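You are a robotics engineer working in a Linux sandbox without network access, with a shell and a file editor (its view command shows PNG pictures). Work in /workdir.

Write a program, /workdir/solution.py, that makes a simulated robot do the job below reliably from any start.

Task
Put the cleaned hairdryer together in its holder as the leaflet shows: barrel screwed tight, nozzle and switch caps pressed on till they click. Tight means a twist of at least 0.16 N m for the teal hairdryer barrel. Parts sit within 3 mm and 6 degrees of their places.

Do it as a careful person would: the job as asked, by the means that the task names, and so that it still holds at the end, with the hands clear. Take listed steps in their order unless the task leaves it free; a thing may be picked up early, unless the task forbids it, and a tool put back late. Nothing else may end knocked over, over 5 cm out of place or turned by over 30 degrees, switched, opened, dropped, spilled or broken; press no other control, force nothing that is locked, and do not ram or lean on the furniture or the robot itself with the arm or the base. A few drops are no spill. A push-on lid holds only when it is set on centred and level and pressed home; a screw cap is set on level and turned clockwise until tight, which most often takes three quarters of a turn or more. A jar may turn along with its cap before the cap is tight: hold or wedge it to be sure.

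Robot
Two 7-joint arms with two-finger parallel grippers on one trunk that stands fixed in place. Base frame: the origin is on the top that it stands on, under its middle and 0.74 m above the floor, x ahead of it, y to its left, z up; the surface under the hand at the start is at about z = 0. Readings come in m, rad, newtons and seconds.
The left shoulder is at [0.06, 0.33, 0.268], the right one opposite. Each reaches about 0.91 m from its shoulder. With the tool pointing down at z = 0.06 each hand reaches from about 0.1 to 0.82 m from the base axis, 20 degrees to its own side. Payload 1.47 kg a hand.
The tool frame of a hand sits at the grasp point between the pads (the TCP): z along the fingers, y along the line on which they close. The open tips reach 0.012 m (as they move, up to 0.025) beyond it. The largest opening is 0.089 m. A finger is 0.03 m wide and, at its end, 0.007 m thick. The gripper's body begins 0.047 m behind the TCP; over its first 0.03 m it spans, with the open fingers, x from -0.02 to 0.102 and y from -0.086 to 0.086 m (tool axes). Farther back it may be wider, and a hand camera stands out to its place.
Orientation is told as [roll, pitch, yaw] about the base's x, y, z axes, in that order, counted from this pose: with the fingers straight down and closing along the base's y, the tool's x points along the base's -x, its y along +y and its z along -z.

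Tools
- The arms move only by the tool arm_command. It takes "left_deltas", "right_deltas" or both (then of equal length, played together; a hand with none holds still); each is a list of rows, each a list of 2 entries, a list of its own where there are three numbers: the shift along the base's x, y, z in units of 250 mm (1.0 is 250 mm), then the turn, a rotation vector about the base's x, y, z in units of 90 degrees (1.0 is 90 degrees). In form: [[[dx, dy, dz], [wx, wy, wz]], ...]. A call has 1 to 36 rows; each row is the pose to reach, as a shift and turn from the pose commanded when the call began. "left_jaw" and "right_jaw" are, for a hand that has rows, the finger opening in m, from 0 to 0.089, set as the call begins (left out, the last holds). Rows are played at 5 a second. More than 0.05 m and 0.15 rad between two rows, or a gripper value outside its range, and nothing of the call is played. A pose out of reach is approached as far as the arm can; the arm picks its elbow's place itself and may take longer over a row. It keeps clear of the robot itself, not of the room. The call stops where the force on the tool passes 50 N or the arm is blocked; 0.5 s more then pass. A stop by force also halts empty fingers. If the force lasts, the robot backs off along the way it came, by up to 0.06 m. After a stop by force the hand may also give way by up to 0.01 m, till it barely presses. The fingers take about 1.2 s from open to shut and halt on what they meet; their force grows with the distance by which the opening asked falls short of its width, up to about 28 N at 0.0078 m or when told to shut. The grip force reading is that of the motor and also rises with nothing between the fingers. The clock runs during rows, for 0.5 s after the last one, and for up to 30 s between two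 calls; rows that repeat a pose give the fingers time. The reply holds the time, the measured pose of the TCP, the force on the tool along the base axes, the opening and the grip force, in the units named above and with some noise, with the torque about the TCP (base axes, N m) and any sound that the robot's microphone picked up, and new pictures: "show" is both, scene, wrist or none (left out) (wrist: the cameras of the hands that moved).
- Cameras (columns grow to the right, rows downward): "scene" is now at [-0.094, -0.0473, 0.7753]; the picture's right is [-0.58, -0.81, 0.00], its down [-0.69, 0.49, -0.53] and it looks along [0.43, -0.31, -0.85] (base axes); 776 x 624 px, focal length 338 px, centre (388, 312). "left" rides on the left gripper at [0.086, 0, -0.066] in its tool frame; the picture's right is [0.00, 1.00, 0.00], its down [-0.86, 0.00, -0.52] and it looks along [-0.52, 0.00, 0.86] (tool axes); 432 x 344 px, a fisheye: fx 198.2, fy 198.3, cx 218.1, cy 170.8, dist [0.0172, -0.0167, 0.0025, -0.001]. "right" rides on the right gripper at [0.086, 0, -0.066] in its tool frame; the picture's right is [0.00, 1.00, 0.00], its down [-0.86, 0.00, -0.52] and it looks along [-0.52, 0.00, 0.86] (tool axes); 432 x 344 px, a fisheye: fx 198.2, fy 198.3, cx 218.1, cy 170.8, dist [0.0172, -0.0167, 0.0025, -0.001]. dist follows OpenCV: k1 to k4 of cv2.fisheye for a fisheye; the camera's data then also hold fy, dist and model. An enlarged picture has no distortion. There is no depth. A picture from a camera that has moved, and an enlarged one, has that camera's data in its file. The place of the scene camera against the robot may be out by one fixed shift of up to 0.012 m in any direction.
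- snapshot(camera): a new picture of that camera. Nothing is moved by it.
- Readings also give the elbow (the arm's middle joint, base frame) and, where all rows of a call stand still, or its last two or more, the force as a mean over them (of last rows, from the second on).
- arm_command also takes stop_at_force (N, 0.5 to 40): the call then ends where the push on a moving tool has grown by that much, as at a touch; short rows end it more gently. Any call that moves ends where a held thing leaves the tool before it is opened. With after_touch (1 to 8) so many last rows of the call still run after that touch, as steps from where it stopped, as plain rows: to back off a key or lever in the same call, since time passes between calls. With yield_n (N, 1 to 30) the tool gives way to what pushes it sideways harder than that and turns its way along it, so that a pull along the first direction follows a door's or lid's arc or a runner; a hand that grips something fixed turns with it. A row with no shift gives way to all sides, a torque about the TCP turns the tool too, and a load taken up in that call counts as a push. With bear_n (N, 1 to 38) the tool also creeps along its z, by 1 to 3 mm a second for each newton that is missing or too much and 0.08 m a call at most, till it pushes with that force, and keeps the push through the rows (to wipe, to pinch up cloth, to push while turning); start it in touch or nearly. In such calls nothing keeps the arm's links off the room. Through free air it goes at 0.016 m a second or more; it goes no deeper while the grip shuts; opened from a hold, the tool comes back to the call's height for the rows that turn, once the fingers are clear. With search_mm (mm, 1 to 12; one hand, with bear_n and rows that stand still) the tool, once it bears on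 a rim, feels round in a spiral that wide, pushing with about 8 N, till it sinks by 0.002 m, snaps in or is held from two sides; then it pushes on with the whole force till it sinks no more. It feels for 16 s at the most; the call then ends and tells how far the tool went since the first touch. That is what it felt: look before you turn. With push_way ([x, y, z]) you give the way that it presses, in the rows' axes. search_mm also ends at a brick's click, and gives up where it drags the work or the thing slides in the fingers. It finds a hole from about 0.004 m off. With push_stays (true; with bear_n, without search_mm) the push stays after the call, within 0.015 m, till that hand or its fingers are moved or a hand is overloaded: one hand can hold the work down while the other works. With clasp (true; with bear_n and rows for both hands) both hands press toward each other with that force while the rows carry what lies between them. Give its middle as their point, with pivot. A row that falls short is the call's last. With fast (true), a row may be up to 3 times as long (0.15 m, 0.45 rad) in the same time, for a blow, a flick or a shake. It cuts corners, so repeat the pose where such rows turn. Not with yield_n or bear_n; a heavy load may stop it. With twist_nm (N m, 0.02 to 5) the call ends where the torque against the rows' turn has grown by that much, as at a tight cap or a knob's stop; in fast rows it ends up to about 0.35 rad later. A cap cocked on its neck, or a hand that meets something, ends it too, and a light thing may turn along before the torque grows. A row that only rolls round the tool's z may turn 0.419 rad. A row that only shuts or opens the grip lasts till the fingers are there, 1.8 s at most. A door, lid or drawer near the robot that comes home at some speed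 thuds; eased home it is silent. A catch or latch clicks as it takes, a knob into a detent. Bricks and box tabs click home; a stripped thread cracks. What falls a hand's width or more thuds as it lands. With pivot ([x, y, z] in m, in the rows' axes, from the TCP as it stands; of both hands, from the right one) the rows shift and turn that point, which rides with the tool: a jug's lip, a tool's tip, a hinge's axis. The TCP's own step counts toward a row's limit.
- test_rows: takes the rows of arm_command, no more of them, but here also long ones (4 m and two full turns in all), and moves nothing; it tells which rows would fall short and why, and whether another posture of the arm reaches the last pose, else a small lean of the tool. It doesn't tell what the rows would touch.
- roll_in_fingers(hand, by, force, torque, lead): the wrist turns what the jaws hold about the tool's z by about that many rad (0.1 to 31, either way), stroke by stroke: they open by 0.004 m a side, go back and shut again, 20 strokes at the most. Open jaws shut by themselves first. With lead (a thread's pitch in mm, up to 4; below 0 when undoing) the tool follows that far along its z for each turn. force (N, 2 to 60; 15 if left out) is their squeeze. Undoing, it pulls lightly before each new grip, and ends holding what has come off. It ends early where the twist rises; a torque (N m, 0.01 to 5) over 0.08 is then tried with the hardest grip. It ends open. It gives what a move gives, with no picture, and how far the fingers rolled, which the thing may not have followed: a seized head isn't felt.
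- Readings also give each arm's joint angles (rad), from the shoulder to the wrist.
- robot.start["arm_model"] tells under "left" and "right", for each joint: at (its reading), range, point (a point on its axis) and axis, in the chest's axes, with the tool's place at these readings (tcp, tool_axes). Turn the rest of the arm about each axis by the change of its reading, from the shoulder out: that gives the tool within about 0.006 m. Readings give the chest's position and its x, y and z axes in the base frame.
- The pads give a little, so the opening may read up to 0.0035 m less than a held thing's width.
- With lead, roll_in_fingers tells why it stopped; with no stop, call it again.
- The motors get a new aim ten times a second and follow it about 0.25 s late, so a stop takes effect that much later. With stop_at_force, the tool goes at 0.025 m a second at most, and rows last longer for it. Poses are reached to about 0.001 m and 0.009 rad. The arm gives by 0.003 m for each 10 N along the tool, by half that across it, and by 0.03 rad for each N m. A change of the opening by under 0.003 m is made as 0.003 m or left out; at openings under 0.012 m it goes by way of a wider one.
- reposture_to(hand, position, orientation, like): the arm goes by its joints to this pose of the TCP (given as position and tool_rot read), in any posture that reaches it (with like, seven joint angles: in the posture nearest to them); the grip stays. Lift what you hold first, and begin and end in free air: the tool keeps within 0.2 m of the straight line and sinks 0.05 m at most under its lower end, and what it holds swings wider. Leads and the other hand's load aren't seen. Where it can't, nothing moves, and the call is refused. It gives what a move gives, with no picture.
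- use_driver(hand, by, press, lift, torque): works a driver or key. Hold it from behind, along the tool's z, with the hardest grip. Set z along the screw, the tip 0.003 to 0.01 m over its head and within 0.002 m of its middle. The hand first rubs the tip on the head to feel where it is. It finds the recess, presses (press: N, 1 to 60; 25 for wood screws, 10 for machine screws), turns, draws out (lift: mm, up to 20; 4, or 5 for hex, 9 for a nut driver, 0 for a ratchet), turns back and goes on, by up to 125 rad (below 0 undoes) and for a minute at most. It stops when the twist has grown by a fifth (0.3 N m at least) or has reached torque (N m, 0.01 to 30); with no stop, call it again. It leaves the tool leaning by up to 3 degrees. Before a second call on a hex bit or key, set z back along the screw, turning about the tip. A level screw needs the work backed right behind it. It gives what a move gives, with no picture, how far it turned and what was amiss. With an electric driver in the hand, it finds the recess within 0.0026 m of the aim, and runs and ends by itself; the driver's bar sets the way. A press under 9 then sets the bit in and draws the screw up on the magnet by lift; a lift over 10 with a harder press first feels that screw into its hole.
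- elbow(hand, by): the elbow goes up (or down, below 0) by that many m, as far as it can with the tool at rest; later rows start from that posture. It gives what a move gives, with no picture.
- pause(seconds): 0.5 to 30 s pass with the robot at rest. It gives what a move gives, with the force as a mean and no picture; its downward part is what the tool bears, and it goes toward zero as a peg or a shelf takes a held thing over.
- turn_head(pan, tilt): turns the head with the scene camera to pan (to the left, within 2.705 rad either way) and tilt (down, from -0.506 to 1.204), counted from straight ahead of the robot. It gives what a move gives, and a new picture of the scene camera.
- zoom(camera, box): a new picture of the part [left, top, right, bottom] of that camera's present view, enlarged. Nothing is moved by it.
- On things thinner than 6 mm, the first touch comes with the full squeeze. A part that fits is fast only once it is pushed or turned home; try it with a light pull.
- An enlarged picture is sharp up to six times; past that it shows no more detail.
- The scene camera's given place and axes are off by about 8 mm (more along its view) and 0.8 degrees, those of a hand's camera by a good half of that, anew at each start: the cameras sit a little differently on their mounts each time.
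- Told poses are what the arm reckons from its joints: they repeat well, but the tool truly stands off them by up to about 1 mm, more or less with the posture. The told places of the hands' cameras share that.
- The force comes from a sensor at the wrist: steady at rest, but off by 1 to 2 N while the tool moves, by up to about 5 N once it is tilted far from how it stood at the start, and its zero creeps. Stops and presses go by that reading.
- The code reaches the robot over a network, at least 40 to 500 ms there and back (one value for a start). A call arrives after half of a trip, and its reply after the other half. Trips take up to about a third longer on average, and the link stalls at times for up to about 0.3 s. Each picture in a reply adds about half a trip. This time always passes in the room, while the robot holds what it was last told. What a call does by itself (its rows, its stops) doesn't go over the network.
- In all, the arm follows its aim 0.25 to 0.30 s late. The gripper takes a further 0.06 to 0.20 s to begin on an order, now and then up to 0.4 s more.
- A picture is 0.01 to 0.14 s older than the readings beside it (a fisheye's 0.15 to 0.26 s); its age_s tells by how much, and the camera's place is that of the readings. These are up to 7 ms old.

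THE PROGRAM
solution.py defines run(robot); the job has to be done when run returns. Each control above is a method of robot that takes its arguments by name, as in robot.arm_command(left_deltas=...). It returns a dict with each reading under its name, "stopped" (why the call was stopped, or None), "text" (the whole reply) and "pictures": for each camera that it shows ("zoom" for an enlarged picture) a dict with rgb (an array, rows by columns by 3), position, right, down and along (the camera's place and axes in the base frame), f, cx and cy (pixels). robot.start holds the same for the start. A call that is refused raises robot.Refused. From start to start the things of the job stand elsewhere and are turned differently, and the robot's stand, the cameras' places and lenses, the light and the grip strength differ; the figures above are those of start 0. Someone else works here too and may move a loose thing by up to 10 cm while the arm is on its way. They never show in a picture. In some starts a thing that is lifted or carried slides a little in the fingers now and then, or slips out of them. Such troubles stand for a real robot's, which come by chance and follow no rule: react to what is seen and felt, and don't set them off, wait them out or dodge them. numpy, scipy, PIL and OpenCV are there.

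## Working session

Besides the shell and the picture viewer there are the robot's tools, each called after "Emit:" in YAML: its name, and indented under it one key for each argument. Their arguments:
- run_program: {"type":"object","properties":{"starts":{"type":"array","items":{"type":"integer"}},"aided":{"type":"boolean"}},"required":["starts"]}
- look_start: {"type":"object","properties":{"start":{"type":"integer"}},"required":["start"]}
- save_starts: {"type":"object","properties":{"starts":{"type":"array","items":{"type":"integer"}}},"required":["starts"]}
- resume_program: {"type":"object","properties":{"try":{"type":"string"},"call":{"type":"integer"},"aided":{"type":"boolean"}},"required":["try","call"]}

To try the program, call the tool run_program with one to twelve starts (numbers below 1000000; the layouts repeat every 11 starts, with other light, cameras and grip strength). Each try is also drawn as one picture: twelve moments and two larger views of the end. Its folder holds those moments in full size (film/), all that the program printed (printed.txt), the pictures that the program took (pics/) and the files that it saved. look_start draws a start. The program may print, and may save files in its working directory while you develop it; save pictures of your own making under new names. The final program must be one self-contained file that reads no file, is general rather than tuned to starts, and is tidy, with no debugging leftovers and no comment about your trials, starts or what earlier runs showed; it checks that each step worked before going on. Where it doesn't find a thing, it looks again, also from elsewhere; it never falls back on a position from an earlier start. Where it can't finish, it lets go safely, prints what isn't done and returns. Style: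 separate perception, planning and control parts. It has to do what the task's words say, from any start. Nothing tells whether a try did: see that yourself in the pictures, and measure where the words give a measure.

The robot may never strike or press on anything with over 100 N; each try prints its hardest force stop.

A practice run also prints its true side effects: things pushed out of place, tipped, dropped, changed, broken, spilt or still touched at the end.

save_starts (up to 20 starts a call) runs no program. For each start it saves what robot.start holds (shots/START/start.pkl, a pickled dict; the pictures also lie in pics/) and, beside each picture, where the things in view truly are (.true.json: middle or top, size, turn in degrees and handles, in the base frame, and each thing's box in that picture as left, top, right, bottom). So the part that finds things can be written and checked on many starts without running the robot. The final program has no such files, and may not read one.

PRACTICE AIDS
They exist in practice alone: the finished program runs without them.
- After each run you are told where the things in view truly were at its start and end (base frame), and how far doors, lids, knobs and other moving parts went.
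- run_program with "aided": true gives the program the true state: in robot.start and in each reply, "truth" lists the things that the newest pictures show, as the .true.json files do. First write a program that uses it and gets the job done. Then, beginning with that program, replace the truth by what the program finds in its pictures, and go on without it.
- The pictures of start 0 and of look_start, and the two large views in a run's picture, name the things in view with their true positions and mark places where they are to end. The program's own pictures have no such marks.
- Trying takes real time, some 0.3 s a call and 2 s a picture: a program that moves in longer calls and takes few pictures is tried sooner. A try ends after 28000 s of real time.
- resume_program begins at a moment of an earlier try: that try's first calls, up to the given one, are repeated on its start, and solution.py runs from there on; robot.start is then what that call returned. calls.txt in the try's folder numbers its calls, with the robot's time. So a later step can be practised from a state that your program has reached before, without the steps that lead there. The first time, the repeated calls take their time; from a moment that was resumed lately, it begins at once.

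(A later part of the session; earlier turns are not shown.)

```bash
cd /workdir && cat src/c_vision.py src/d_scene.py
```

```text
# ======================================================================================================================
# Perception
# ======================================================================================================================

DIRECTIONS = 8  # edge directions that are told apart in a search


class Mount:
    """How the hand's camera truly sits against its told pose."""

    def __init__(self):
        self.error = np.eye(4)


class View:
    """A picture of the hand's camera, with the gripper as it stood in it."""

    def __init__(self, picture, mount, hand):
        self.rgb, self.mount, self.hand, self.levels = picture["rgb"], mount, hand, {0: self}
        self.focus = np.array([picture["f"], picture.get("fy", picture["f"])])
        self.centre = np.array([picture["cx"], picture["cy"]])
        self.fisheye = picture["dist"] if picture.get("model") == "fisheye" else None
        self.told = shift(*np.array(picture["position"]) * 1000)
        self.told[:3, :3] = Rotation.from_matrix(np.c_[picture["right"], picture["down"], picture["along"]]).as_matrix()

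    @property
    def pose(self):
        return self.told @ self.mount.error

    @property
    def eye(self):
        return place_of(self.pose)

    def bend(self, angle):
        return 1 + sum(k * angle ** (2 * i) for i, k in enumerate(self.fisheye, 1))

    def pixels(self, local):
        """Where points in the camera's frame show."""
        if self.fisheye is None:
            return self.centre + self.focus * local[..., :2] / np.maximum(local[..., 2:], 1e-3)
        off = np.linalg.norm(local[..., :2], axis=-1, keepdims=True) + 1e-9
        angle = np.arctan2(off, local[..., 2:])
        return self.centre + self.focus * angle * self.bend(angle) * local[..., :2] / off

    def project(self, points):
        return self.pixels(apply(inverse(self.pose), points))

    def rays(self, pixels):
        """The directions, in the base frame, in which these pixels look."""
        flat = (np.asarray(pixels, float) - self.centre) / self.focus
        if self.fisheye is not None:
            angle = bent = np.linalg.norm(flat, axis=1, keepdims=True) + 1e-9
            for _ in range(4):
                angle = bent / self.bend(angle)
            flat = flat * np.tan(angle) / bent
        return unit(np.c_[flat, np.ones(len(flat))] @ self.pose[:3, :3].T)

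    def frames(self, pixels, border=4):
        return np.all((pixels > border) & (pixels < np.array(self.rgb.shape[1::-1]) - 1 - border), axis=-1)

    @cached_property
    def ground(self):
        """The place on the table in the middle of the picture."""
        ray = self.rays([np.array(self.rgb.shape[1::-1]) / 2])[0]
        return self.eye - ray * self.eye[2] / min(ray[2], -0.3)

    def shows(self, body):
        """Whether some of the body may lie within the picture."""
        return bool(self.frames(self.project(body.middle), -body.shape.radius / self.grain(body.middle)))

    def grain(self, place):
        """The size of a pixel at this place."""
        return max(apply(inverse(self.pose), place)[2], 1.0) / self.focus[0]

    def coarser(self, factor):
        """The same view with pixels about that many times as large."""
        level = int(np.clip(round(2 * np.log2(factor)), 0, 5))
        if level not in self.levels:
            scale = 2 ** (-level / 2)
            small = self.levels[level] = object.__new__(View)
            small.mount, small.hand, small.fisheye, small.told = self.mount, self.hand, self.fisheye, self.told
            small.rgb = cv2.resize(self.rgb, None, fx=scale, fy=scale, interpolation=cv2.INTER_AREA)
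            small.focus, small.centre = self.focus * scale, (self.centre + 0.5) * scale - 0.5
        return self.levels[level]

    @cached_property
    def tones(self):
        """The picture on a scale on which a contrast counts alike in light and shade."""
        return cv2.GaussianBlur(np.log(self.rgb.astype(np.float32) + 50), (0, 0), 0.8)

    @cached_property
    def clear(self):
        """The pixels that the gripper does not cover."""
        mask = np.ones(self.rgb.shape[:2], np.uint8)
        for solid in self.hand.shape.solids:
            local = apply(inverse(self.pose) @ self.hand.pose, solid.edges()[:, :3])
            local = local[local[:, 2] > 20]
            if len(local) > 2:
                cv2.fillConvexPoly(mask, cv2.convexHull(np.round(self.pixels(local)).astype(np.int32)), 0)
        return cv2.erode(mask, np.ones((7, 7), np.uint8), borderValue=0).astype(bool)

    @cached_property
    def edge_maps(self):
        """For each direction, how much more like an edge than their surroundings the pixels look."""
        tones = cv2.GaussianBlur(self.tones, (0, 0), 0.7)
        dx, dy = cv2.Sobel(tones, -1, 1, 0) / 8, cv2.Sobel(tones, -1, 0, 1) / 8
        slopes = np.array([np.linalg.norm(dx * np.sin(a) - dy * np.cos(a), axis=2)
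                           for a in np.arange(DIRECTIONS, dtype=np.float32) * np.float32(np.pi / DIRECTIONS)])
        maps = np.clip((slopes - 1.5 * np.roll(slopes, DIRECTIONS // 2, 0) - 0.006) / 0.025, 0, 1)
        maps = np.array([cv2.dilate(m, np.ones((3, 3), np.uint8)) for m in maps])
        return maps - cv2.blur(maps.mean(0), (21, 21))

    @cached_property
    def colour_maps(self):
        """For each colour of the models, how well the pixels match it. The table sets the white balance."""
        red, green, blue = np.moveaxis(np.log(cv2.GaussianBlur(self.rgb.astype(np.float32), (0, 0), 1.2) + 8), 2, 0)
        warm, cool, light = red - green, blue - green, np.maximum(np.maximum(red, green), blue)
        table = (warm > 0) & (warm < 0.25) & (cool > -0.35) & (cool < -0.08) & (light > 4.2)
        usual = [np.median(c[table]) for c in (warm, cool, light)] if table.mean() > 0.05 else (0.1, -0.18, 5.0)
        warm, cool, light = warm - usual[0], cool - usual[1], light - usual[2]

        def above(value, low, high):
            return np.clip((value - low) / (high - low), 0, 1)

        plain = above(np.hypot(warm + 0.08, cool - 0.17), 0.35, 0.2)
        return {"teal": above(warm, -0.2, -0.45) * above(cool, 0.55, 0.35),
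                "red": above(warm, 0.35, 0.7) * above(cool, -0.2, 0),
                "blue": above(cool, 0.4, 0.65),
                "copper": above(warm, 0.08, 0.3) * above(cool, -0.1, -0.3),
                "black": above(light, -0.4, -0.8) * plain,
                "grey": above(cool, 0.04, 0.12) * above(light, -1.3, -0.9) * plain,
                "steel": above(cool, -0.05, 0.07) * above(light, -1.2, -0.8) * plain,
                "pale": above(cool, 0, 0.08) * above(light, -0.35, -0.05) * plain,
                "beige": above(cool, 0.1, 0.02) * above(np.hypot(warm, cool + 0.08), 0.4, 0.25)}


def in_sight(points, eye, bodies):
    """Which of the points no body hides from the eye."""
    seen = np.ones(len(points), bool)
    for body in bodies:
        rays = unit(eye - points)
        to_middle = body.middle - points
        along = (to_middle * rays).sum(1)
        half = np.sqrt(np.maximum(body.shape.radius ** 2 - (to_middle ** 2).sum(1) + along ** 2, 0))
        first, last = np.maximum(along - half, 1.5), np.minimum(along + half, np.linalg.norm(eye - points, axis=1) - 20)
        ask = seen & (last > first)
        if ask.any():
            steps = np.linspace(first[ask], last[ask], int((last - first)[ask].max() / 3) + 2).T
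            probes = points[ask, None] + rays[ask, None] * steps[..., None]
            seen[ask] = ~body.contains(probes.reshape(-1, 3), -0.4).reshape(steps.shape).any(1)
    return seen


def outline(body, eye, blockers, most=None):
    """The points and directions of the edges that a body shows to the eye past the blockers."""
    rows = body.shape.edges
    local = apply(inverse(body.pose), eye)
    left, right = (rows[:, 6:12].reshape(-1, 2, 3) @ local > body.shape.face_offsets).T
    rows = rows[(left != right) | (left & (rows[:, 12] > 0))]
    if most:
        rows = rows[::len(rows) // most + 1]
    points, ways = apply(body.pose, rows[:, :3]), rows[:, 3:6] @ body.pose[:3, :3].T
    seen = in_sight(points, eye, blockers)
    return points[seen], ways[seen]


def likeness(body, view, offsets, blockers=(), least=0.7):
    """How well the view shows the body moved by each offset (0 to about 1); nan where under `least` of it is seen."""
    back = inverse(view.pose)
    shifts = (np.asarray(offsets) @ back[:3, :3].T).astype(np.float32)[:, None]
    height, width = view.clear.shape

    def look_up(points, maps, layers=0):
        pixels = view.pixels(apply(back, points).astype(np.float32) + shifts)
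        column, row = (np.clip(pixels[..., i] + 0.5, 0, size - 1).astype(int) for i, size in enumerate((width, height)))
        usable = view.clear[row, column]
        return (maps[layers, row, column] * usable).sum(1), usable.sum(1)

    matches = []
    for colour, spots in body.shape.colours.items():
        spots = apply(body.pose, spots)
        total, used = look_up(spots[in_sight(spots, view.eye, blockers)], view.colour_maps[colour][None])
        matches.append((total + 0.05) / (used + 0.1))
    colour = np.mean(matches, axis=0)
    if colour.max() < 0.2 and not blockers:
        return np.zeros(len(shifts))
    points, ways = outline(body, view.eye, blockers, most=130)
    if len(points) < 10:
        return np.full(len(shifts), np.nan)
    across = view.project(points + ways) - view.project(points)
    layers = np.round(np.arctan2(across[:, 1], across[:, 0]) * DIRECTIONS / np.pi).astype(int) % DIRECTIONS
    found, count = look_up(points, view.edge_maps, layers)
    score = found / np.maximum(count, 1) * (0.2 + 0.8 * colour) / 0.7
    return np.where(count > least * len(points), score, np.nan)


def nearest_edges(view, pixels, normals, reach):
    """How far along its normal, within `reach` pixels, an edge lies from each pixel, and how clear it is."""
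    steps = np.arange(-reach - 1, reach + 1.01, 0.5)
    profile = 0
    for aside in (-2, 0, 2):
        at = (pixels + aside * normals[:, ::-1] * (-1, 1))[:, None] + steps[:, None] * normals[:, None]
        profile = profile + cv2.remap(view.tones, at.astype(np.float32), None, cv2.INTER_CUBIC,
                                      borderMode=cv2.BORDER_REPLICATE) / 3
    slope = np.linalg.norm(profile[:, 2:] - profile[:, :-2], axis=2)
    peak = (slope[:, 1:-1] >= slope[:, :-2]) & (slope[:, 1:-1] > slope[:, 2:])
    merit = peak * np.clip(slope[:, 1:-1] - 0.01, 0, 0.08) * np.exp(-(steps[2:-2] / reach) ** 2)
    rows, best = np.arange(len(pixels)), merit.argmax(1) + 1
    before, top, after = slope[rows, best - 1], slope[rows, best], slope[rows, best + 1]
    offset = steps[best + 1] + 0.25 * (before - after) / np.minimum(before - 2 * top + after, -1e-9)
    return np.where(merit.any(1), offset, 0), np.clip((top - 0.01) / 0.04, 0, 1) * merit.any(1)


class Fit:
    """A body that is to be laid over pictures, and how far it may shift along and turn about the axes of `about`."""

    def __init__(self, body, slack, about=None):
        self.body, self.slack, self.first = body, np.array(slack, float), body.pose
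        self.about = shift(*body.place) if about is None else about

    def set(self, step):
        self.body.pose = self.about @ nudge(step) @ inverse(self.about) @ self.first


def nudge(step):
    """The pose of a small shift and turn, given as six numbers."""
    return shift(*step[:3]) @ turn(*step[3:])


def edge_misses(fit, view, others, span):
    """How far the body's edges miss the picture's, and how that changes as the body or the camera moves."""
    points, ways = outline(fit.body, view.eye, [fit.body, *others])
    pixels = view.project(points)
    keep = view.frames(pixels)
    points, ways, pixels = points[keep], ways[keep], pixels[keep]
    if len(points) < 5:
        return None
    normals = unit((view.project(points + 0.1 * ways) - pixels)[:, ::-1] * (-1, 1))
    window = max(2.0, span / view.grain(fit.body.middle))
    miss, weight = nearest_edges(view, pixels, normals, window)
    seen = apply(inverse(view.pose), points)
    pull = np.stack([((view.pixels(seen + 0.1 * axis) - pixels) * normals).sum(1) * 10 for axis in np.eye(3)], axis=1)
    own = pull @ view.pose[:3, :3].T @ fit.about[:3, :3]
    return (miss, weight, np.full(len(miss), window / 3),
            np.c_[own, np.cross(apply(inverse(fit.about), points), own)], -np.c_[pull, np.cross(seen, pull)])


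def align(fits, views, others=(), reach=3.0, calibrate=0.0):
    """Moves the bodies till their edges lie on those in the views; tells for each what share of them then does.

    `reach` is how far off an edge may be at first. With `calibrate`, the camera's mount is fitted as well: 1 leaves it
    as free as it is at the start.
    """
    mount, first_error = views[0].mount, views[0].mount.error
    slack = np.concatenate([fit.slack for fit in fits] + [np.repeat([6, 0.015], 3) * calibrate])
    state, shares = np.zeros(len(slack)), np.zeros(len(fits))
    for span in np.geomspace(reach, 0.5, 7):
        blocks = []
        for index, fit in enumerate(fits):
            around = [*others, *(other.body for other in fits if other is not fit)]
            for view in views:
                found = view.shows(fit.body) and edge_misses(fit, view, [view.hand, *around], span)
                if found:
                    slope = np.zeros((len(found[0]), len(slack)))
                    slope[:, 6 * index:6 * index + 6], slope[:, -6:] = found[3:]
                    blocks.append((*found[:3], slope * slack, np.full(len(slope), index)))
        if not blocks:
            return np.zeros(len(fits))
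        miss, weight, tolerance, slope, owner = (np.concatenate(column) for column in zip(*blocks))
        step = np.zeros(len(slack))
        for _ in range(6):
            trust = weight / (tolerance ** 2 + (miss - slope @ step) ** 2) / 10
            step = np.linalg.solve(slope.T * trust @ slope + np.eye(len(slack)), slope.T @ (trust * miss) - state)
        state += step
        for fit, values in zip(fits, (state * slack).reshape(-1, 6)):
            fit.set(values)
        mount.error = first_error @ nudge((state * slack)[-6:])
        agreeing = weight * (np.abs(miss - slope @ step) < 2 * tolerance)
        shares = np.bincount(owner, agreeing, len(fits)) / np.maximum(np.bincount(owner, minlength=len(fits)), 1)
    return shares


def resting(shape, tilt, heading):
    """The pose of a shape that lies on the table with its middle over the origin, tilted toward `heading`."""
    pose = turn(0, 0, heading) @ turn(0, tilt, 0) @ shift(*-shape.middle)
    return moved(pose, UP * -(apply(pose, shape.points)[:, 2].min() if tilt else pose[2, 3]))


def likely_poses(shape, tilts, views, centre, spread, grain):
    """Yields the poses of the shape on the table within `spread` of `centre` that the views suggest, the best first.

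    The views are taken with pixels of the size `grain`, and the poses tried three of those apart.
    """
    step, tile = 3 * grain, 20
    axis = np.arange(-spread, spread + step, step)
    grid = np.stack(np.meshgrid(centre[0] + axis, centre[1] + axis, 0.0, indexing="ij"), axis=-1)[:, :, 0]
    rests = [resting(shape, tilt, heading) for tilt in tilts for period in [2 * np.pi if tilt else shape.period]
             for heading in np.arange(0, period + 1e-9, 1.5 * step / shape.radius)]
    total, seen = np.zeros((2, len(rests), len(axis), len(axis)), np.float32)
    for view in views:
        view = view.coarser(grain / view.grain(view.ground))
        tinted = np.max([view.colour_maps[colour] for colour in shape.colours], axis=0) > 0.5
        busy = view.edge_maps.max(0) > 0.5
        size = int(min(shape.radius, 25) / grain) * 2 + 1
        likely = cv2.dilate(tinted.astype(np.uint8), np.ones((size // 2, size // 2), np.uint8))
        likely &= cv2.dilate(busy.astype(np.uint8), np.ones((size + 12, size + 12), np.uint8))
        pixels = view.project(grid + UP * shape.middle[2])
        framed = view.frames(pixels)
        column, row = np.moveaxis((pixels * framed[..., None]).astype(int), -1, 0)
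        framed &= view.clear[row, column]
        worth = framed & (likely[row, column] > 0)
        scores = np.tile(np.where(framed, 0, np.nan).astype(np.float32), (len(rests), 1, 1))
        for i, j in np.unique(np.argwhere(worth) // tile, axis=0) * tile:
            cells = np.nonzero(worth[i:i + tile, j:j + tile])
            places = grid[i:i + tile, j:j + tile][cells]
            anchor = places.mean(0)
            for score, rest in zip(scores, rests):
                score[i:i + tile, j:j + tile][cells] = likeness(Body(shape, moved(rest, anchor)), view, places - anchor)
        seen += np.isfinite(scores)
        total += np.isfinite(scores) * maximum_filter(np.nan_to_num(scores), (1, 3, 3))
    merit = uniform_filter(total / (seen + 0.5), (1, 3, 3))
    best, which = merit.max(0), merit.argmax(0)
    while best.max() > 0.15:
        cell = np.unravel_index(best.argmax(), best.shape)
        yield Body(shape, moved(rests[which[cell]], grid[cell]))
        best[np.linalg.norm(grid - grid[cell], axis=-1) < max(12, 0.5 * shape.radius)] = 0


def sightings(shape, tilts, views, centre, spread, others=(), most=4):
    """The likeliest poses of the shape that are clear of the other bodies: found coarsely, then each more finely."""
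    grain = float(np.clip(shape.radius / 32, 0.9, 3))
    rough = (body for body in likely_poses(shape, tilts, views, centre, spread, grain)
             if not any(other.contains(body.points, -3 * grain).any() for other in others))
    return [next(likely_poses(shape, tilts, views, body.middle, 7 * grain, max(0.6 * grain, 0.9)), body)
            for body in islice(rough, most)]


def on_table(body, slack=8.0):
    """The fit of a body that may slide and turn on the table."""
    turns = body.shape.period or tilt_of(body.pose) > 0.1
    return Fit(body, (slack, slack, 0, 0, 0, 0.15 if turns else 0), shift(*body.middle))


def certainty(body, views, others=()):
    """How well the views agree that the body is there (0 to about 1); nan if none shows its place."""
    scores = [likeness(body, view.coarser(0.9 / view.grain(body.middle)), np.zeros((1, 3)), [body, *others])[0]
              for view in views if view.shows(body)]
    scores = [score for score in scores if np.isfinite(score)]
    return float(np.mean(scores)) if scores else np.nan


def stereo_points(views):
    """Points on the surfaces around, found by matching the marks in each view with those in the next two."""
    finder, marks, points = cv2.SIFT_create(contrastThreshold=0.015), [], []
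    for view in views:
        keys, looks = finder.detectAndCompute(cv2.cvtColor(view.rgb, cv2.COLOR_RGB2GRAY), view.clear.astype(np.uint8))
        if len(keys) > 10:
            marks.append((view, view.rays([key.pt for key in keys]), np.sqrt(looks / looks.sum(1, keepdims=True))))
    for index, (view, rays, looks) in enumerate(marks):
        for other, other_rays, other_looks in marks[index + 1:index + 3]:
            base = other.eye - view.eye
            unlike = np.sqrt(np.maximum(2 - 2 * looks @ other_looks.T, 0))
            unlike[np.abs(unit(np.cross(base, rays)) @ other_rays.T) > 0.012] = 2
            match, ranked = unlike.argmin(1), np.sort(unlike, axis=1)
            good = (ranked[:, 0] < 0.45) & (ranked[:, 0] < 0.8 * ranked[:, 1])
            good &= unlike.argmin(0)[match] == np.arange(len(match))
            a, b = rays[good], other_rays[match[good]]
            cosine = (a * b).sum(1)
            depth = (a @ base - cosine * (b @ base)) / np.maximum(1 - cosine ** 2, 1e-6)
            points.append((view.eye + a * depth[:, None])[(depth > 100) & (depth < 800) & (cosine < np.cos(0.12))])
    return np.vstack(points) if points else np.zeros((0, 3))


def boards_among(points, border=25.0, spacing=10.0):
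    """Points all over the upright boards (leaflets, furniture) on which these scattered points lie."""
    random, boards = np.random.default_rng(0), [np.zeros((0, 3))]
    while len(points) >= 12:
        corners = points[random.integers(len(points), size=(3, 1500))]
        normals = unit(np.cross(corners[1] - corners[0], corners[2] - corners[0]))
        votes = np.abs(points @ normals.T - (corners[0] * normals).sum(1)) < 4
        votes &= np.linalg.norm(points[:, None] - corners[0], axis=2) < 250
        votes &= np.linalg.norm(normals[:, :2], axis=1) > 0.65
        on = votes[:, votes.sum(0).argmax()]
        if on.sum() < 12:
            break
        for _ in range(3):
            middle = points[on].mean(0)
            normal = np.linalg.svd(points[on] - middle, full_matrices=False)[2][2]
            along = unit(np.cross(UP, normal))
            slope = np.cross(normal, along)
            across, up, off = ((points - middle) @ np.c_[along, slope, normal]).T
            spots = np.sort(np.r_[across[np.abs(off) < 6], -np.inf, 0, np.inf])
            gaps = np.nonzero(np.diff(spots) > 60)[0]
            left, right = spots[gaps + 1][spots[gaps + 1] <= 0].max(), spots[gaps][spots[gaps] >= 0].min()
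            within = (across >= left) & (across <= right)
            on = on | within & (np.abs(off) < 6)
        grid = np.meshgrid(np.arange(left - border, right + border, spacing),
                           np.arange(-middle[2] / max(slope[2], 0.5), up[on].max() + border, spacing))
        boards.append(middle + np.outer(grid[0], along) + np.outer(grid[1], slope))
        points = points[~(on | within & (np.abs(off) < 25))]
    return np.vstack(boards)


TABLE = (260, -330), 520  # the middle and half the side of the square in which things are looked for
RESTS = {BARREL: (0, 95.6 * DEG)}  # the tilts at which a part may lie on the table; the others stand


class Scene:
    """What is known of the things around the robot."""

    def __init__(self):
        self.fixed, self.loose, self.boards = {}, {}, np.zeros((0, 3))  # the first two give a shape's body
        self.overview = []

    def bodies(self, but=None):
        return [body for body in (*self.fixed.values(), *self.loose.values()) if body.shape is not but]

    def confirms(self, body, views, slack=8.0):
        """Lays a body on the table over the views; tells how well they show it there, or 0 if they don't."""
        others = self.bodies(but=body.shape)
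        share = align([on_table(body, slack)], views, others, reach=max(4.0, body.shape.radius / 8))[0]
        sure = certainty(body, views, others)
        return share + sure if share > 0.6 and sure > 0.3 else 0.0

    def find_holder(self):
        """Finds the holder in the overview, and by it roughly the camera's mount."""
        views = self.overview
        for body in sightings(HOLDER, [0], views, *TABLE, most=1):
            align([on_table(body)], views, reach=14)
            share = align([on_table(body)], views, reach=8, calibrate=1)[0]
            reverse = Body(HOLDER, body.pose @ shift(100, 0, 0) @ turn(0, 0, np.pi))
            body = max(body, reverse, key=lambda way_round: certainty(way_round, views))
            if share > 0.5 and certainty(body, views) > 0.4:
                self.fixed[HOLDER] = body
        return HOLDER in self.fixed

    def find_parts(self):
        """Looks in the overview for the parts whose places aren't known."""
        for part in PARTS:
            if part not in self.loose and part not in self.fixed:
                self.find(part, self.overview, *TABLE)

    def find(self, shape, views, centre, spread):
        """Looks for a loose part within `spread` of `centre`."""
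        found = sightings(shape, RESTS.get(shape, (0,)), views, centre, spread, self.bodies(but=shape))
        merits = [self.confirms(body, views) for body in found]
        if any(merits):
            self.loose[shape] = found[np.argmax(merits)]
        return any(merits)

    def calibrate(self, views, reach):
        """Fits the camera's mount together with the places of the things that stand on the table."""
        align([on_table(body, 3) for body in (self.fixed[HOLDER], *self.loose.values())], views, reach=reach, calibrate=1)

    def find_boards(self, views):
        points = stereo_points(views)
        points = points[(points[:, 2] > 25) & ~np.any([body.contains(points, 20) for body in self.bodies()], axis=0)]
        self.boards = boards_among(points)

    def gone(self, view):
        """The loose parts whose places the view shows without them."""
        return [body for body in self.loose.values() if view.frames(view.project(body.middle), 20)
                and certainty(body, [view], self.bodies(but=body.shape)) < 0.2]

    def bare(self, place, radius):
        """Whether the table is bare around this place."""
        spots, tints = place + np.vstack([circle(radius, 0), circle(radius / 2, 0, 6)]), []
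        for view in self.overview:
            pixels = view.project(spots)
            column, row = pixels[view.frames(pixels)].astype(int).T
            tints += list(view.colour_maps["beige"][row, column][view.clear[row, column]])
        return len(tints) > 10 and np.mean(tints) > 0.8


def pose_in_hand(load, view, others, search=True):
    """Where the view shows a part in the tool's frame, and how well it fits there. It may have slid from `load`."""
    tool, shape = view.hand.pose, load.shape
    pads = tool @ shift(0, 0, 12)
    guesses = []
    if search:
        small = view.coarser(0.7 / view.grain(place_of(pads)))
        slides = np.array([(x, 0, z) for x in np.arange(-12, 13, 1.5) for z in np.arange(-6, 22, 1.5)]) @ tool[:3, :3].T
        for pitch in np.arange(-4, 5) * min(0.1, 3 / shape.radius):
            body = Body(shape, pads @ turn(0, pitch, 0) @ inverse(pads) @ tool @ load.pose)
            scores = np.nan_to_num(likeness(body, small, slides, [body, view.hand], least=0.2))
            guesses.append((scores.max(), Body(shape, moved(body.pose, slides[scores.argmax()]))))
    bodies = [Body(shape, tool @ load.pose)] + [body for _, body in sorted(guesses, key=lambda guess: -guess[0])[:3]]
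    shares = [align([Fit(body, (4, 0.3, 4, 0.003, 0.08, 0), pads)], [view], others, reach=2.5)[0] for body in bodies]
    best = np.argmax(np.array(shares) + np.eye(len(shares))[0] * 0.05)
    return inverse(tool) @ bodies[best].pose, shares[best]
```

```bash
cd /workdir && cat src/e_plan.py src/f_arm.py
```

```text
# ======================================================================================================================
# Planning
# ======================================================================================================================

BASES = {"right": np.array([60.0, -330.0, 0.0]), "left": np.array([60.0, 330.0, 0.0])}
BASE = BASES["right"]
TRAVEL_Z = 270.0  # at this height any load passes over the whole hairdryer
AZIMUTHS = (-100 * DEG, 68 * DEG)  # between these the right arm swings clear of the robot's mast
WRIST = 247.0  # from the tool's origin back to the wrist
MOST_TWIST = 2.7  # of the wrist, from where the camera faces away from the arm's base
LEANS = np.array([0, 15, 25, 35, 45, -15, -25, -35, -45]) * DEG
HEADINGS = np.arange(24) * 15 * DEG


@dataclass(frozen=True)
class Grip:
    """A way to hold a part: `point`, in its frame, lies between the pads, `depth` behind the fingertips."""
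    point: tuple
    width: float
    opening: float
    depth: float = 0.0
    flat: bool = False  # it has to close on the flat faces across the part's y
    lying: bool = False


GRIPS = {
    HOUSING: [Grip((55, 0, 6), 32, 48, flat=True), Grip((0, 0, 27), 66, 82)],
    FILTER: [Grip((0, 0, 10.5), 13, 19)],
    MOTOR: [Grip((0, 0, 49), 27.2, 38)],
    COIL: [Grip((0, 0, 36), 36, 50)],
    SLEEVE: [Grip((0, 0, 56.5), 42, 56)],
    BARREL: [Grip((0, 0, 62.5), 51.5, 66), Grip((0, 0, 65), 51.5, 72, depth=16, lying=True)],
    GRILLE: [Grip((0, 0, 7.6), 43.5, 56)],
    NOZZLE: [Grip((0, 0, 8.5), 52, 66)],
    **{cap: [Grip((0, 0, 6), 16, 27)] for cap in CAPS.values()}}


@dataclass(frozen=True)
class Step:
    """A step of the leaflet. Heights are those of the part's foot over the table."""
    part: Shape
    onto: Shape  # what it is centred on
    seat: float
    entry: float  # the top of what it has to pass on its way down
    touch: float = 0.0  # how far over its seat it stops when it is only set on
    fastening: str = ""
    leans: tuple = (0,)  # in degrees, at which the tool may put it in
    along: float = 0.0  # from the cup along the handle


STEPS = [
    Step(HOUSING, HOLDER, seat=12, entry=36, leans=(0, 15, 25, -15, -25)),
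    Step(FILTER, HOUSING, seat=15.5, entry=66),
    Step(MOTOR, HOUSING, seat=20.5, entry=66),
    Step(COIL, MOTOR, seat=72, entry=86),
    Step(SLEEVE, COIL, seat=49.5, entry=140),
    Step(BARREL, HOUSING, seat=56, entry=141, touch=7, fastening="screw"),
    Step(GRILLE, BARREL, seat=154.5, entry=161),
    Step(NOZZLE, BARREL, seat=145.7, entry=170, touch=10, fastening="snap"),
    *(Step(CAPS[colour], HOUSING, seat=43, entry=51, touch=1.5, fastening="snap", leans=(25, 35), along=x)
      for colour, x in STEM_X.items())]


def station(azimuth, twist=0.0, radius=300.0, height=TRAVEL_Z, lean=0.0, base=BASE):
    """A pose on the ring round an arm's base along which its tool travels."""
    return tool_pose(base + toward(azimuth) * radius + UP * height, azimuth + twist, lean)


def ring_place(tool, base=BASE):
    """The azimuth, twist and radius of the station from which a pose is reached."""
    wrist = apply(tool, (0, 0, -WRIST))
    azimuth = np.clip(bearing(wrist - base), *AZIMUTHS)
    return np.array([azimuth, wrapped(heading_of(tool) - azimuth), np.clip(apart(wrist, base), 260, 330)])


def swing(first, last, **where):
    """The stations from one place on the ring to another."""
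    count = int(max(abs(last[0] - first[0]) / 0.35, abs(last[1] - first[1]))) + 2
    return [station(*place, **where) for place in np.linspace(first, last, count)]


def way_down(tool, near):
    """The corners of the way from the ring by `near` to `tool`. Far out it stays low, under furniture's edges."""
    outward = toward(bearing(place_of(near) - BASE))
    radius = apart(place_of(near), BASE)
    height = max(TRAVEL_Z - max(radius - 420, 0), near[2, 3] + 10)
    above = moved(near, outward * max(240 - radius, 0) + UP * (height - near[2, 3]))
    return [station(*ring_place(above)), above, near, tool]


def backed(tool, by=70.0):
    return tool @ shift(0, 0, -by)


def strain(tool):
    """How awkward a pose is for the arm; infinite where it can't be taken."""
    wrist = apply(tool, (0, 0, -WRIST))
    radius, twist = apart(wrist, BASE), ring_place(tool)[1]
    if radius < 170 or abs(twist) > MOST_TWIST:
        return np.inf
    stretched = max(tool[:3, 2] @ unit((wrist - BASE) * (1, 1, 0)) - 0.3, 0)
    return (max(240 - radius, 0) / 25) ** 2 + max(radius - 450, 0) / 100 + (twist / 2.5) ** 2 + 10 * stretched


def lean_of(tool):
    return float(np.arctan2(-tool[2, 0], -tool[2, 2]))


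def grasps(body):
    """The grips that suit a body as it rests, each with a pose of the tool."""
    lying = tilt_of(body.pose) > 0.5
    for grip in GRIPS[body.shape]:
        if grip.lying == lying:
            tip = fingertips(grip.width)
            for heading in bearing(body.pose[:3, 2 if lying else 0]) + (HEADINGS[::12] if lying or grip.flat else HEADINGS):
                for lean in LEANS:
                    tool = tool_pose(apply(body.pose, grip.point), heading, lean)
                    tool = tool @ shift(-np.clip(14 * np.sin(lean), -6, 6), 0, grip.depth - tip)
                    lowest = apply(tool, [(-15, 0, tip), (15, 0, tip)])[:, 2].min()
                    yield grip, moved(tool, UP * max(2.2 - lowest, 0))


def seat_of(step, scene):
    """The pose in which the leaflet shows the part, as the things under it truly stand."""
    frame = scene.fixed[HOLDER if step.part is HOUSING else HOUSING].pose
    x, y, _ = apply(scene.fixed[step.onto].pose, (step.along, 0, 0))
    return shift(x, y, step.seat) @ turn(0, 0, bearing(frame[:3, 0]))


def thinned(points, size=4.0):
    return points[np.unique(np.round(points / size), axis=0, return_index=True)[1]]


class Obstacles:
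    """The points that the gripper and its load keep clear of, each group with its margin."""

    COLUMNS = np.vstack([circle(radius, z, 40, x, y) for x, y, radius in ((0, 0, 55), (*BASE[:2], 65))
                         for z in range(0, 330, 10)])  # the robot's mast and the arm's base

    def __init__(self, scene, but):
        fixed = [body.points for body in scene.fixed.values()]
        loose = [body.points for body in scene.loose.values() if body.shape is not but]
        self.groups = [(thinned(np.vstack(points)), margin)
                       for points, margin in ((fixed, 1), (loose, 3), ([scene.boards, self.COLUMNS], 6)) if points]

    def miss(self, body, spare=0.0):
        return not any(body.contains(points, margin + spare).any() for points, margin in self.groups)

    def crowding(self, body):
        """0 for a body that has room to spare, rising to 3 for one that has none; infinite where it hits a thing."""
        return next((cost for spare, cost in ((24, 0), (12, 0.7), (5, 1.5), (0, 3)) if self.miss(body, spare)), np.inf)

    def allow(self, corners, load):
        """Whether a body that is given in the tool's frame can go along the corners."""
        return all(self.miss(Body(load.shape, tool @ load.pose)) for tool in through(corners[::-1], step=12))


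@dataclass
class Move:
    """How a part is fetched, how it then sits in the tool's frame, and how it is brought to its goal."""
    grip: Grip
    fetch: list
    load: Body
    bring: list = None
    seats: bool = False  # the goal is its seat, not a place on the table from which it can be taken better

    @property
    def goal(self):
        return self.bring[-1] @ self.load.pose


class Planner:
    """Finds the next move of a step. `reaches` tells whether the arm can follow a way down from the ring."""

    def __init__(self, scene, step, reaches):
        self.scene, self.step, self.reaches = scene, step, reaches
        self.obstacles = Obstacles(scene, but=step.part)

    def next_move(self, failed):
        """Puts the part in if it can be; else stands it up, or at least moves it, where there is more room."""
        body = self.scene.loose[self.step.part]
        moves = []
        for grip, tool in grasps(body):
            cost = self.cost(tool, grip) + abs(lean_of(tool) - self.step.leans[0] * DEG) * 6
            cost += 2 * GRIPS[body.shape].index(grip) + 3 * sum(np.allclose(tool[:3, :3], t[:3, :3], atol=0.3) for t in failed)
            load = Body(body.shape, inverse(tool) @ body.pose)
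            if np.isfinite(cost) and not Body(gripper(round(grip.width + 2)), np.eye(4)).contains(load.points).any():
                moves.append((cost, Move(grip, way_down(tool, backed(tool)), load)))
        moves = [move for _, move in sorted(moves, key=lambda pair: pair[0])]
        for bring in (self.to_seat, self.to_stand, self.to_lie):
            for move in moves:
                if self.fetches(move, bring):
                    return move
        return None

    def fetches(self, move, bring):
        hand = Body(gripper(move.grip.opening), np.eye(4))
        ways = bring(move)
        if not (ways and self.obstacles.allow(move.fetch, hand) and self.obstacles.allow(move.fetch, move.load)):
            return False
        return self.reaches(move.fetch) and self.completes(move, ways)

    def completes(self, move, ways):
        hand = Body(gripper(move.grip.opening), np.eye(4))
        for way in ways[:8]:
            if self.obstacles.allow(way, hand) and self.obstacles.allow(way[:-1], move.load) and self.reaches(way):
                move.bring = way
                return True
        return False

    def cost(self, tool, grip):
        hand = Body(gripper(grip.opening), tool)
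        if not np.isfinite(strain(tool)) or hand.points[hand.shape.points[:, 2] < -20, 2].min() < 8:
            return np.inf
        return strain(tool) + self.obstacles.crowding(hand)

    def ranked(self, move, goals, rise, extra=lambda goal: 0.0):
        """The ways down to those of the goals at which the gripper has room, the best first."""
        tools = [goal @ inverse(move.load.pose) for goal in goals]
        costs = [self.cost(tool, move.grip) + extra(goal) for tool, goal in zip(tools, goals)]
        return [way_down(tools[i], moved(tools[i], UP * rise)) for i in np.argsort(costs) if np.isfinite(costs[i])]

    def to_seat(self, move):
        step, move.seats = self.step, True
        if move.grip.lying or round(lean_of(move.fetch[-1]) / DEG) not in step.leans:
            return []
        turns = np.arange(0, 2 * np.pi - 0.01, step.part.period) if step.part.period > 3 else HEADINGS
        goals = [seat_of(step, self.scene) @ turn(0, 0, angle) for angle in turns]
        wound = lambda goal: 4 * abs(ring_place(goal @ inverse(move.load.pose))[1] - 2.5) * (step.fastening == "screw")
        return self.ranked(move, goals, step.entry - step.seat + 25, wound)

    def to_stand(self, move):
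        move.seats = False
        if abs(lean_of(inverse(move.load.pose))) > 62 * DEG:
            return []
        return self.to_table(move, [resting(self.step.part, 0, heading) for heading in HEADINGS[::2]])

    def to_lie(self, move):
        move.seats = False
        if not move.grip.lying:
            return []
        tilt = tilt_of(move.fetch[-1] @ move.load.pose)
        return self.to_table(move, [resting(self.step.part, tilt, heading) for heading in HEADINGS[::2]])

    def to_table(self, move, rests):
        def awkward(goal):
            across = abs(goal[:3, 2] @ unit((place_of(goal) - BASE) * (1, 1, 0)))
            return 5 * across + 2 * self.obstacles.crowding(Body(move.load.shape, goal))

        goals = [moved(rest, spot) for spot in self.free_spots for rest in rests]
        return self.ranked(move, goals, 40, awkward)

    @cached_property
    def free_spots(self):
        """The bare places within easy reach that have the most room around them."""
        spots = [BASE + toward(azimuth * DEG) * radius for azimuth in range(-75, 56, 8) for radius in (250, 290, 330, 370)]
        points = np.vstack([points for points, _ in self.obstacles.groups])
        holder = self.scene.fixed[HOLDER].middle
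        here = self.scene.loose[self.step.part].middle if self.step.part in self.scene.loose else holder
        room = [min(np.hypot(*(points - spot)[:, :2].T).min(), 110) - (apart(spot, here) + apart(spot, holder)) / 15
                for spot in spots]
        return [spots[i] for i in np.argsort(room)[::-1] if self.scene.bare(spots[i], 70)][:4]


# ======================================================================================================================
# Control
# ======================================================================================================================

MOST_ROWS = 36


class Setback(Exception):
    """Something did not go as planned; the step can be tried again."""


class Arm:
    """An arm with its gripper and camera."""

    def __init__(self, robot, side):
        self.robot, self.side, self.base, self.reply = robot, side, BASES[side], robot.start
        self.mount, self.heard = Mount(), ""
        self.lens = View(robot.start["pictures"][side], self.mount, None)
        self.camera = inverse(self.tool) @ self.lens.told

    def reading(self, name):
        return np.array(self.reply[f"{self.side}_{name}"])

    @property
    def tool(self):
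        pose = shift(*self.reading("position") * 1000)
        pose[:3, :3] = Rotation.from_euler("xyz", self.reading("tool_rot")).as_matrix()
        return pose @ turn(0, np.pi, 0)

    @property
    def opening(self):
        return float(self.reading("grip_width")) * 1000

    @property
    def wrist_turn(self):
        """The last joint's angle: it grows as the tool turns clockwise, seen from above."""
        return float(self.reading("joint angles")[6])

    def rows(self, start, poses):
        return {f"{self.side}_deltas": [[list((place_of(pose) - place_of(start)) / 250),
                                         list(turn_between(start, pose) / (np.pi / 2))] for pose in poses]}

    def follow(self, poses, **options):
        """Plays the poses; tells why the robot stopped on the way, if it did."""
        start = self.tool
        for first in range(0, len(poses), MOST_ROWS):
            part = poses[first:first + MOST_ROWS]
            self.reply, start = self.robot.arm_command(**self.rows(start, part), **options), part[-1]
            self.heard += "".join(line for line in self.reply["text"].splitlines() if "heard" in line)
            if self.reply["stopped"]:
                return self.reply["stopped"]
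        return None

    def off(self, pose):
        """How far the tool is from a pose, with turns counted at the length of a finger."""
        return max(np.linalg.norm(place_of(pose) - place_of(self.tool)), 60 * np.linalg.norm(turn_between(self.tool, pose)))

    def go(self, corners, step=40.0):
        """Goes through the corners in free air."""
        poses = through([self.tool, *corners], step)
        stopped = self.follow(poses + poses[-1:] * 2)
        if stopped or self.off(corners[-1]) > 6:
            raise Setback(f"the arm did not get where it was sent ({stopped or 'out of reach'})")

    def settle(self, pose):
        """Goes to a pose nearby as exactly as the arm can."""
        self.go([pose], 15)
        for _ in range(2):
            if self.off(pose) > 0.45:
                self.go([pose])

    def feel(self, pose, force, step):
        """Goes slowly to a pose; tells whether the tool met something on the way."""
        poses = straight(self.tool, pose, step)
        return self.follow(poses + poses[-1:], stop_at_force=force) is not None

    def jaws(self, opening):
        self.follow([self.tool], **{f"{self.side}_jaw": opening / 1000})

    def route(self, goal):
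        """The stations from here along the ring to the one from which `goal` is reached."""
        here = ring_place(self.tool, self.base)
        here[1] = wrapped(here[1] + self.wrist_turn) - self.wrist_turn
        return swing(here, ring_place(goal))

    def reaches(self, way):
        """Whether the arm could travel to a way down from the ring and follow it."""
        answer = self.robot.test_rows(**self.rows(self.tool, self.route(way[1]) + way[1:]))
        return "every row is in reach" in answer["text"]

    def view(self, picture):
        return View(picture, self.mount, Body(gripper(round(self.opening)), self.tool))

    def wide_view(self):
        return self.view(self.robot.snapshot(camera=self.side)["pictures"][self.side])

    def view_of(self, place, radius):
        """An enlarged view of what lies within `radius` of a place."""
        seen = apply(inverse(self.tool @ self.camera @ self.mount.error), place)
        size = np.array(self.lens.rgb.shape[1::-1])
        half = np.clip(self.lens.focus[0] * np.arctan2(radius, np.linalg.norm(seen)), 36, 135)
        middle = np.clip(self.lens.pixels(seen), half, size - half)
        box = [float(edge) for edge in (*(middle - half), *(middle + half))]
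        return self.view(self.robot.zoom(camera=self.side, box=box)["pictures"]["zoom"])
```

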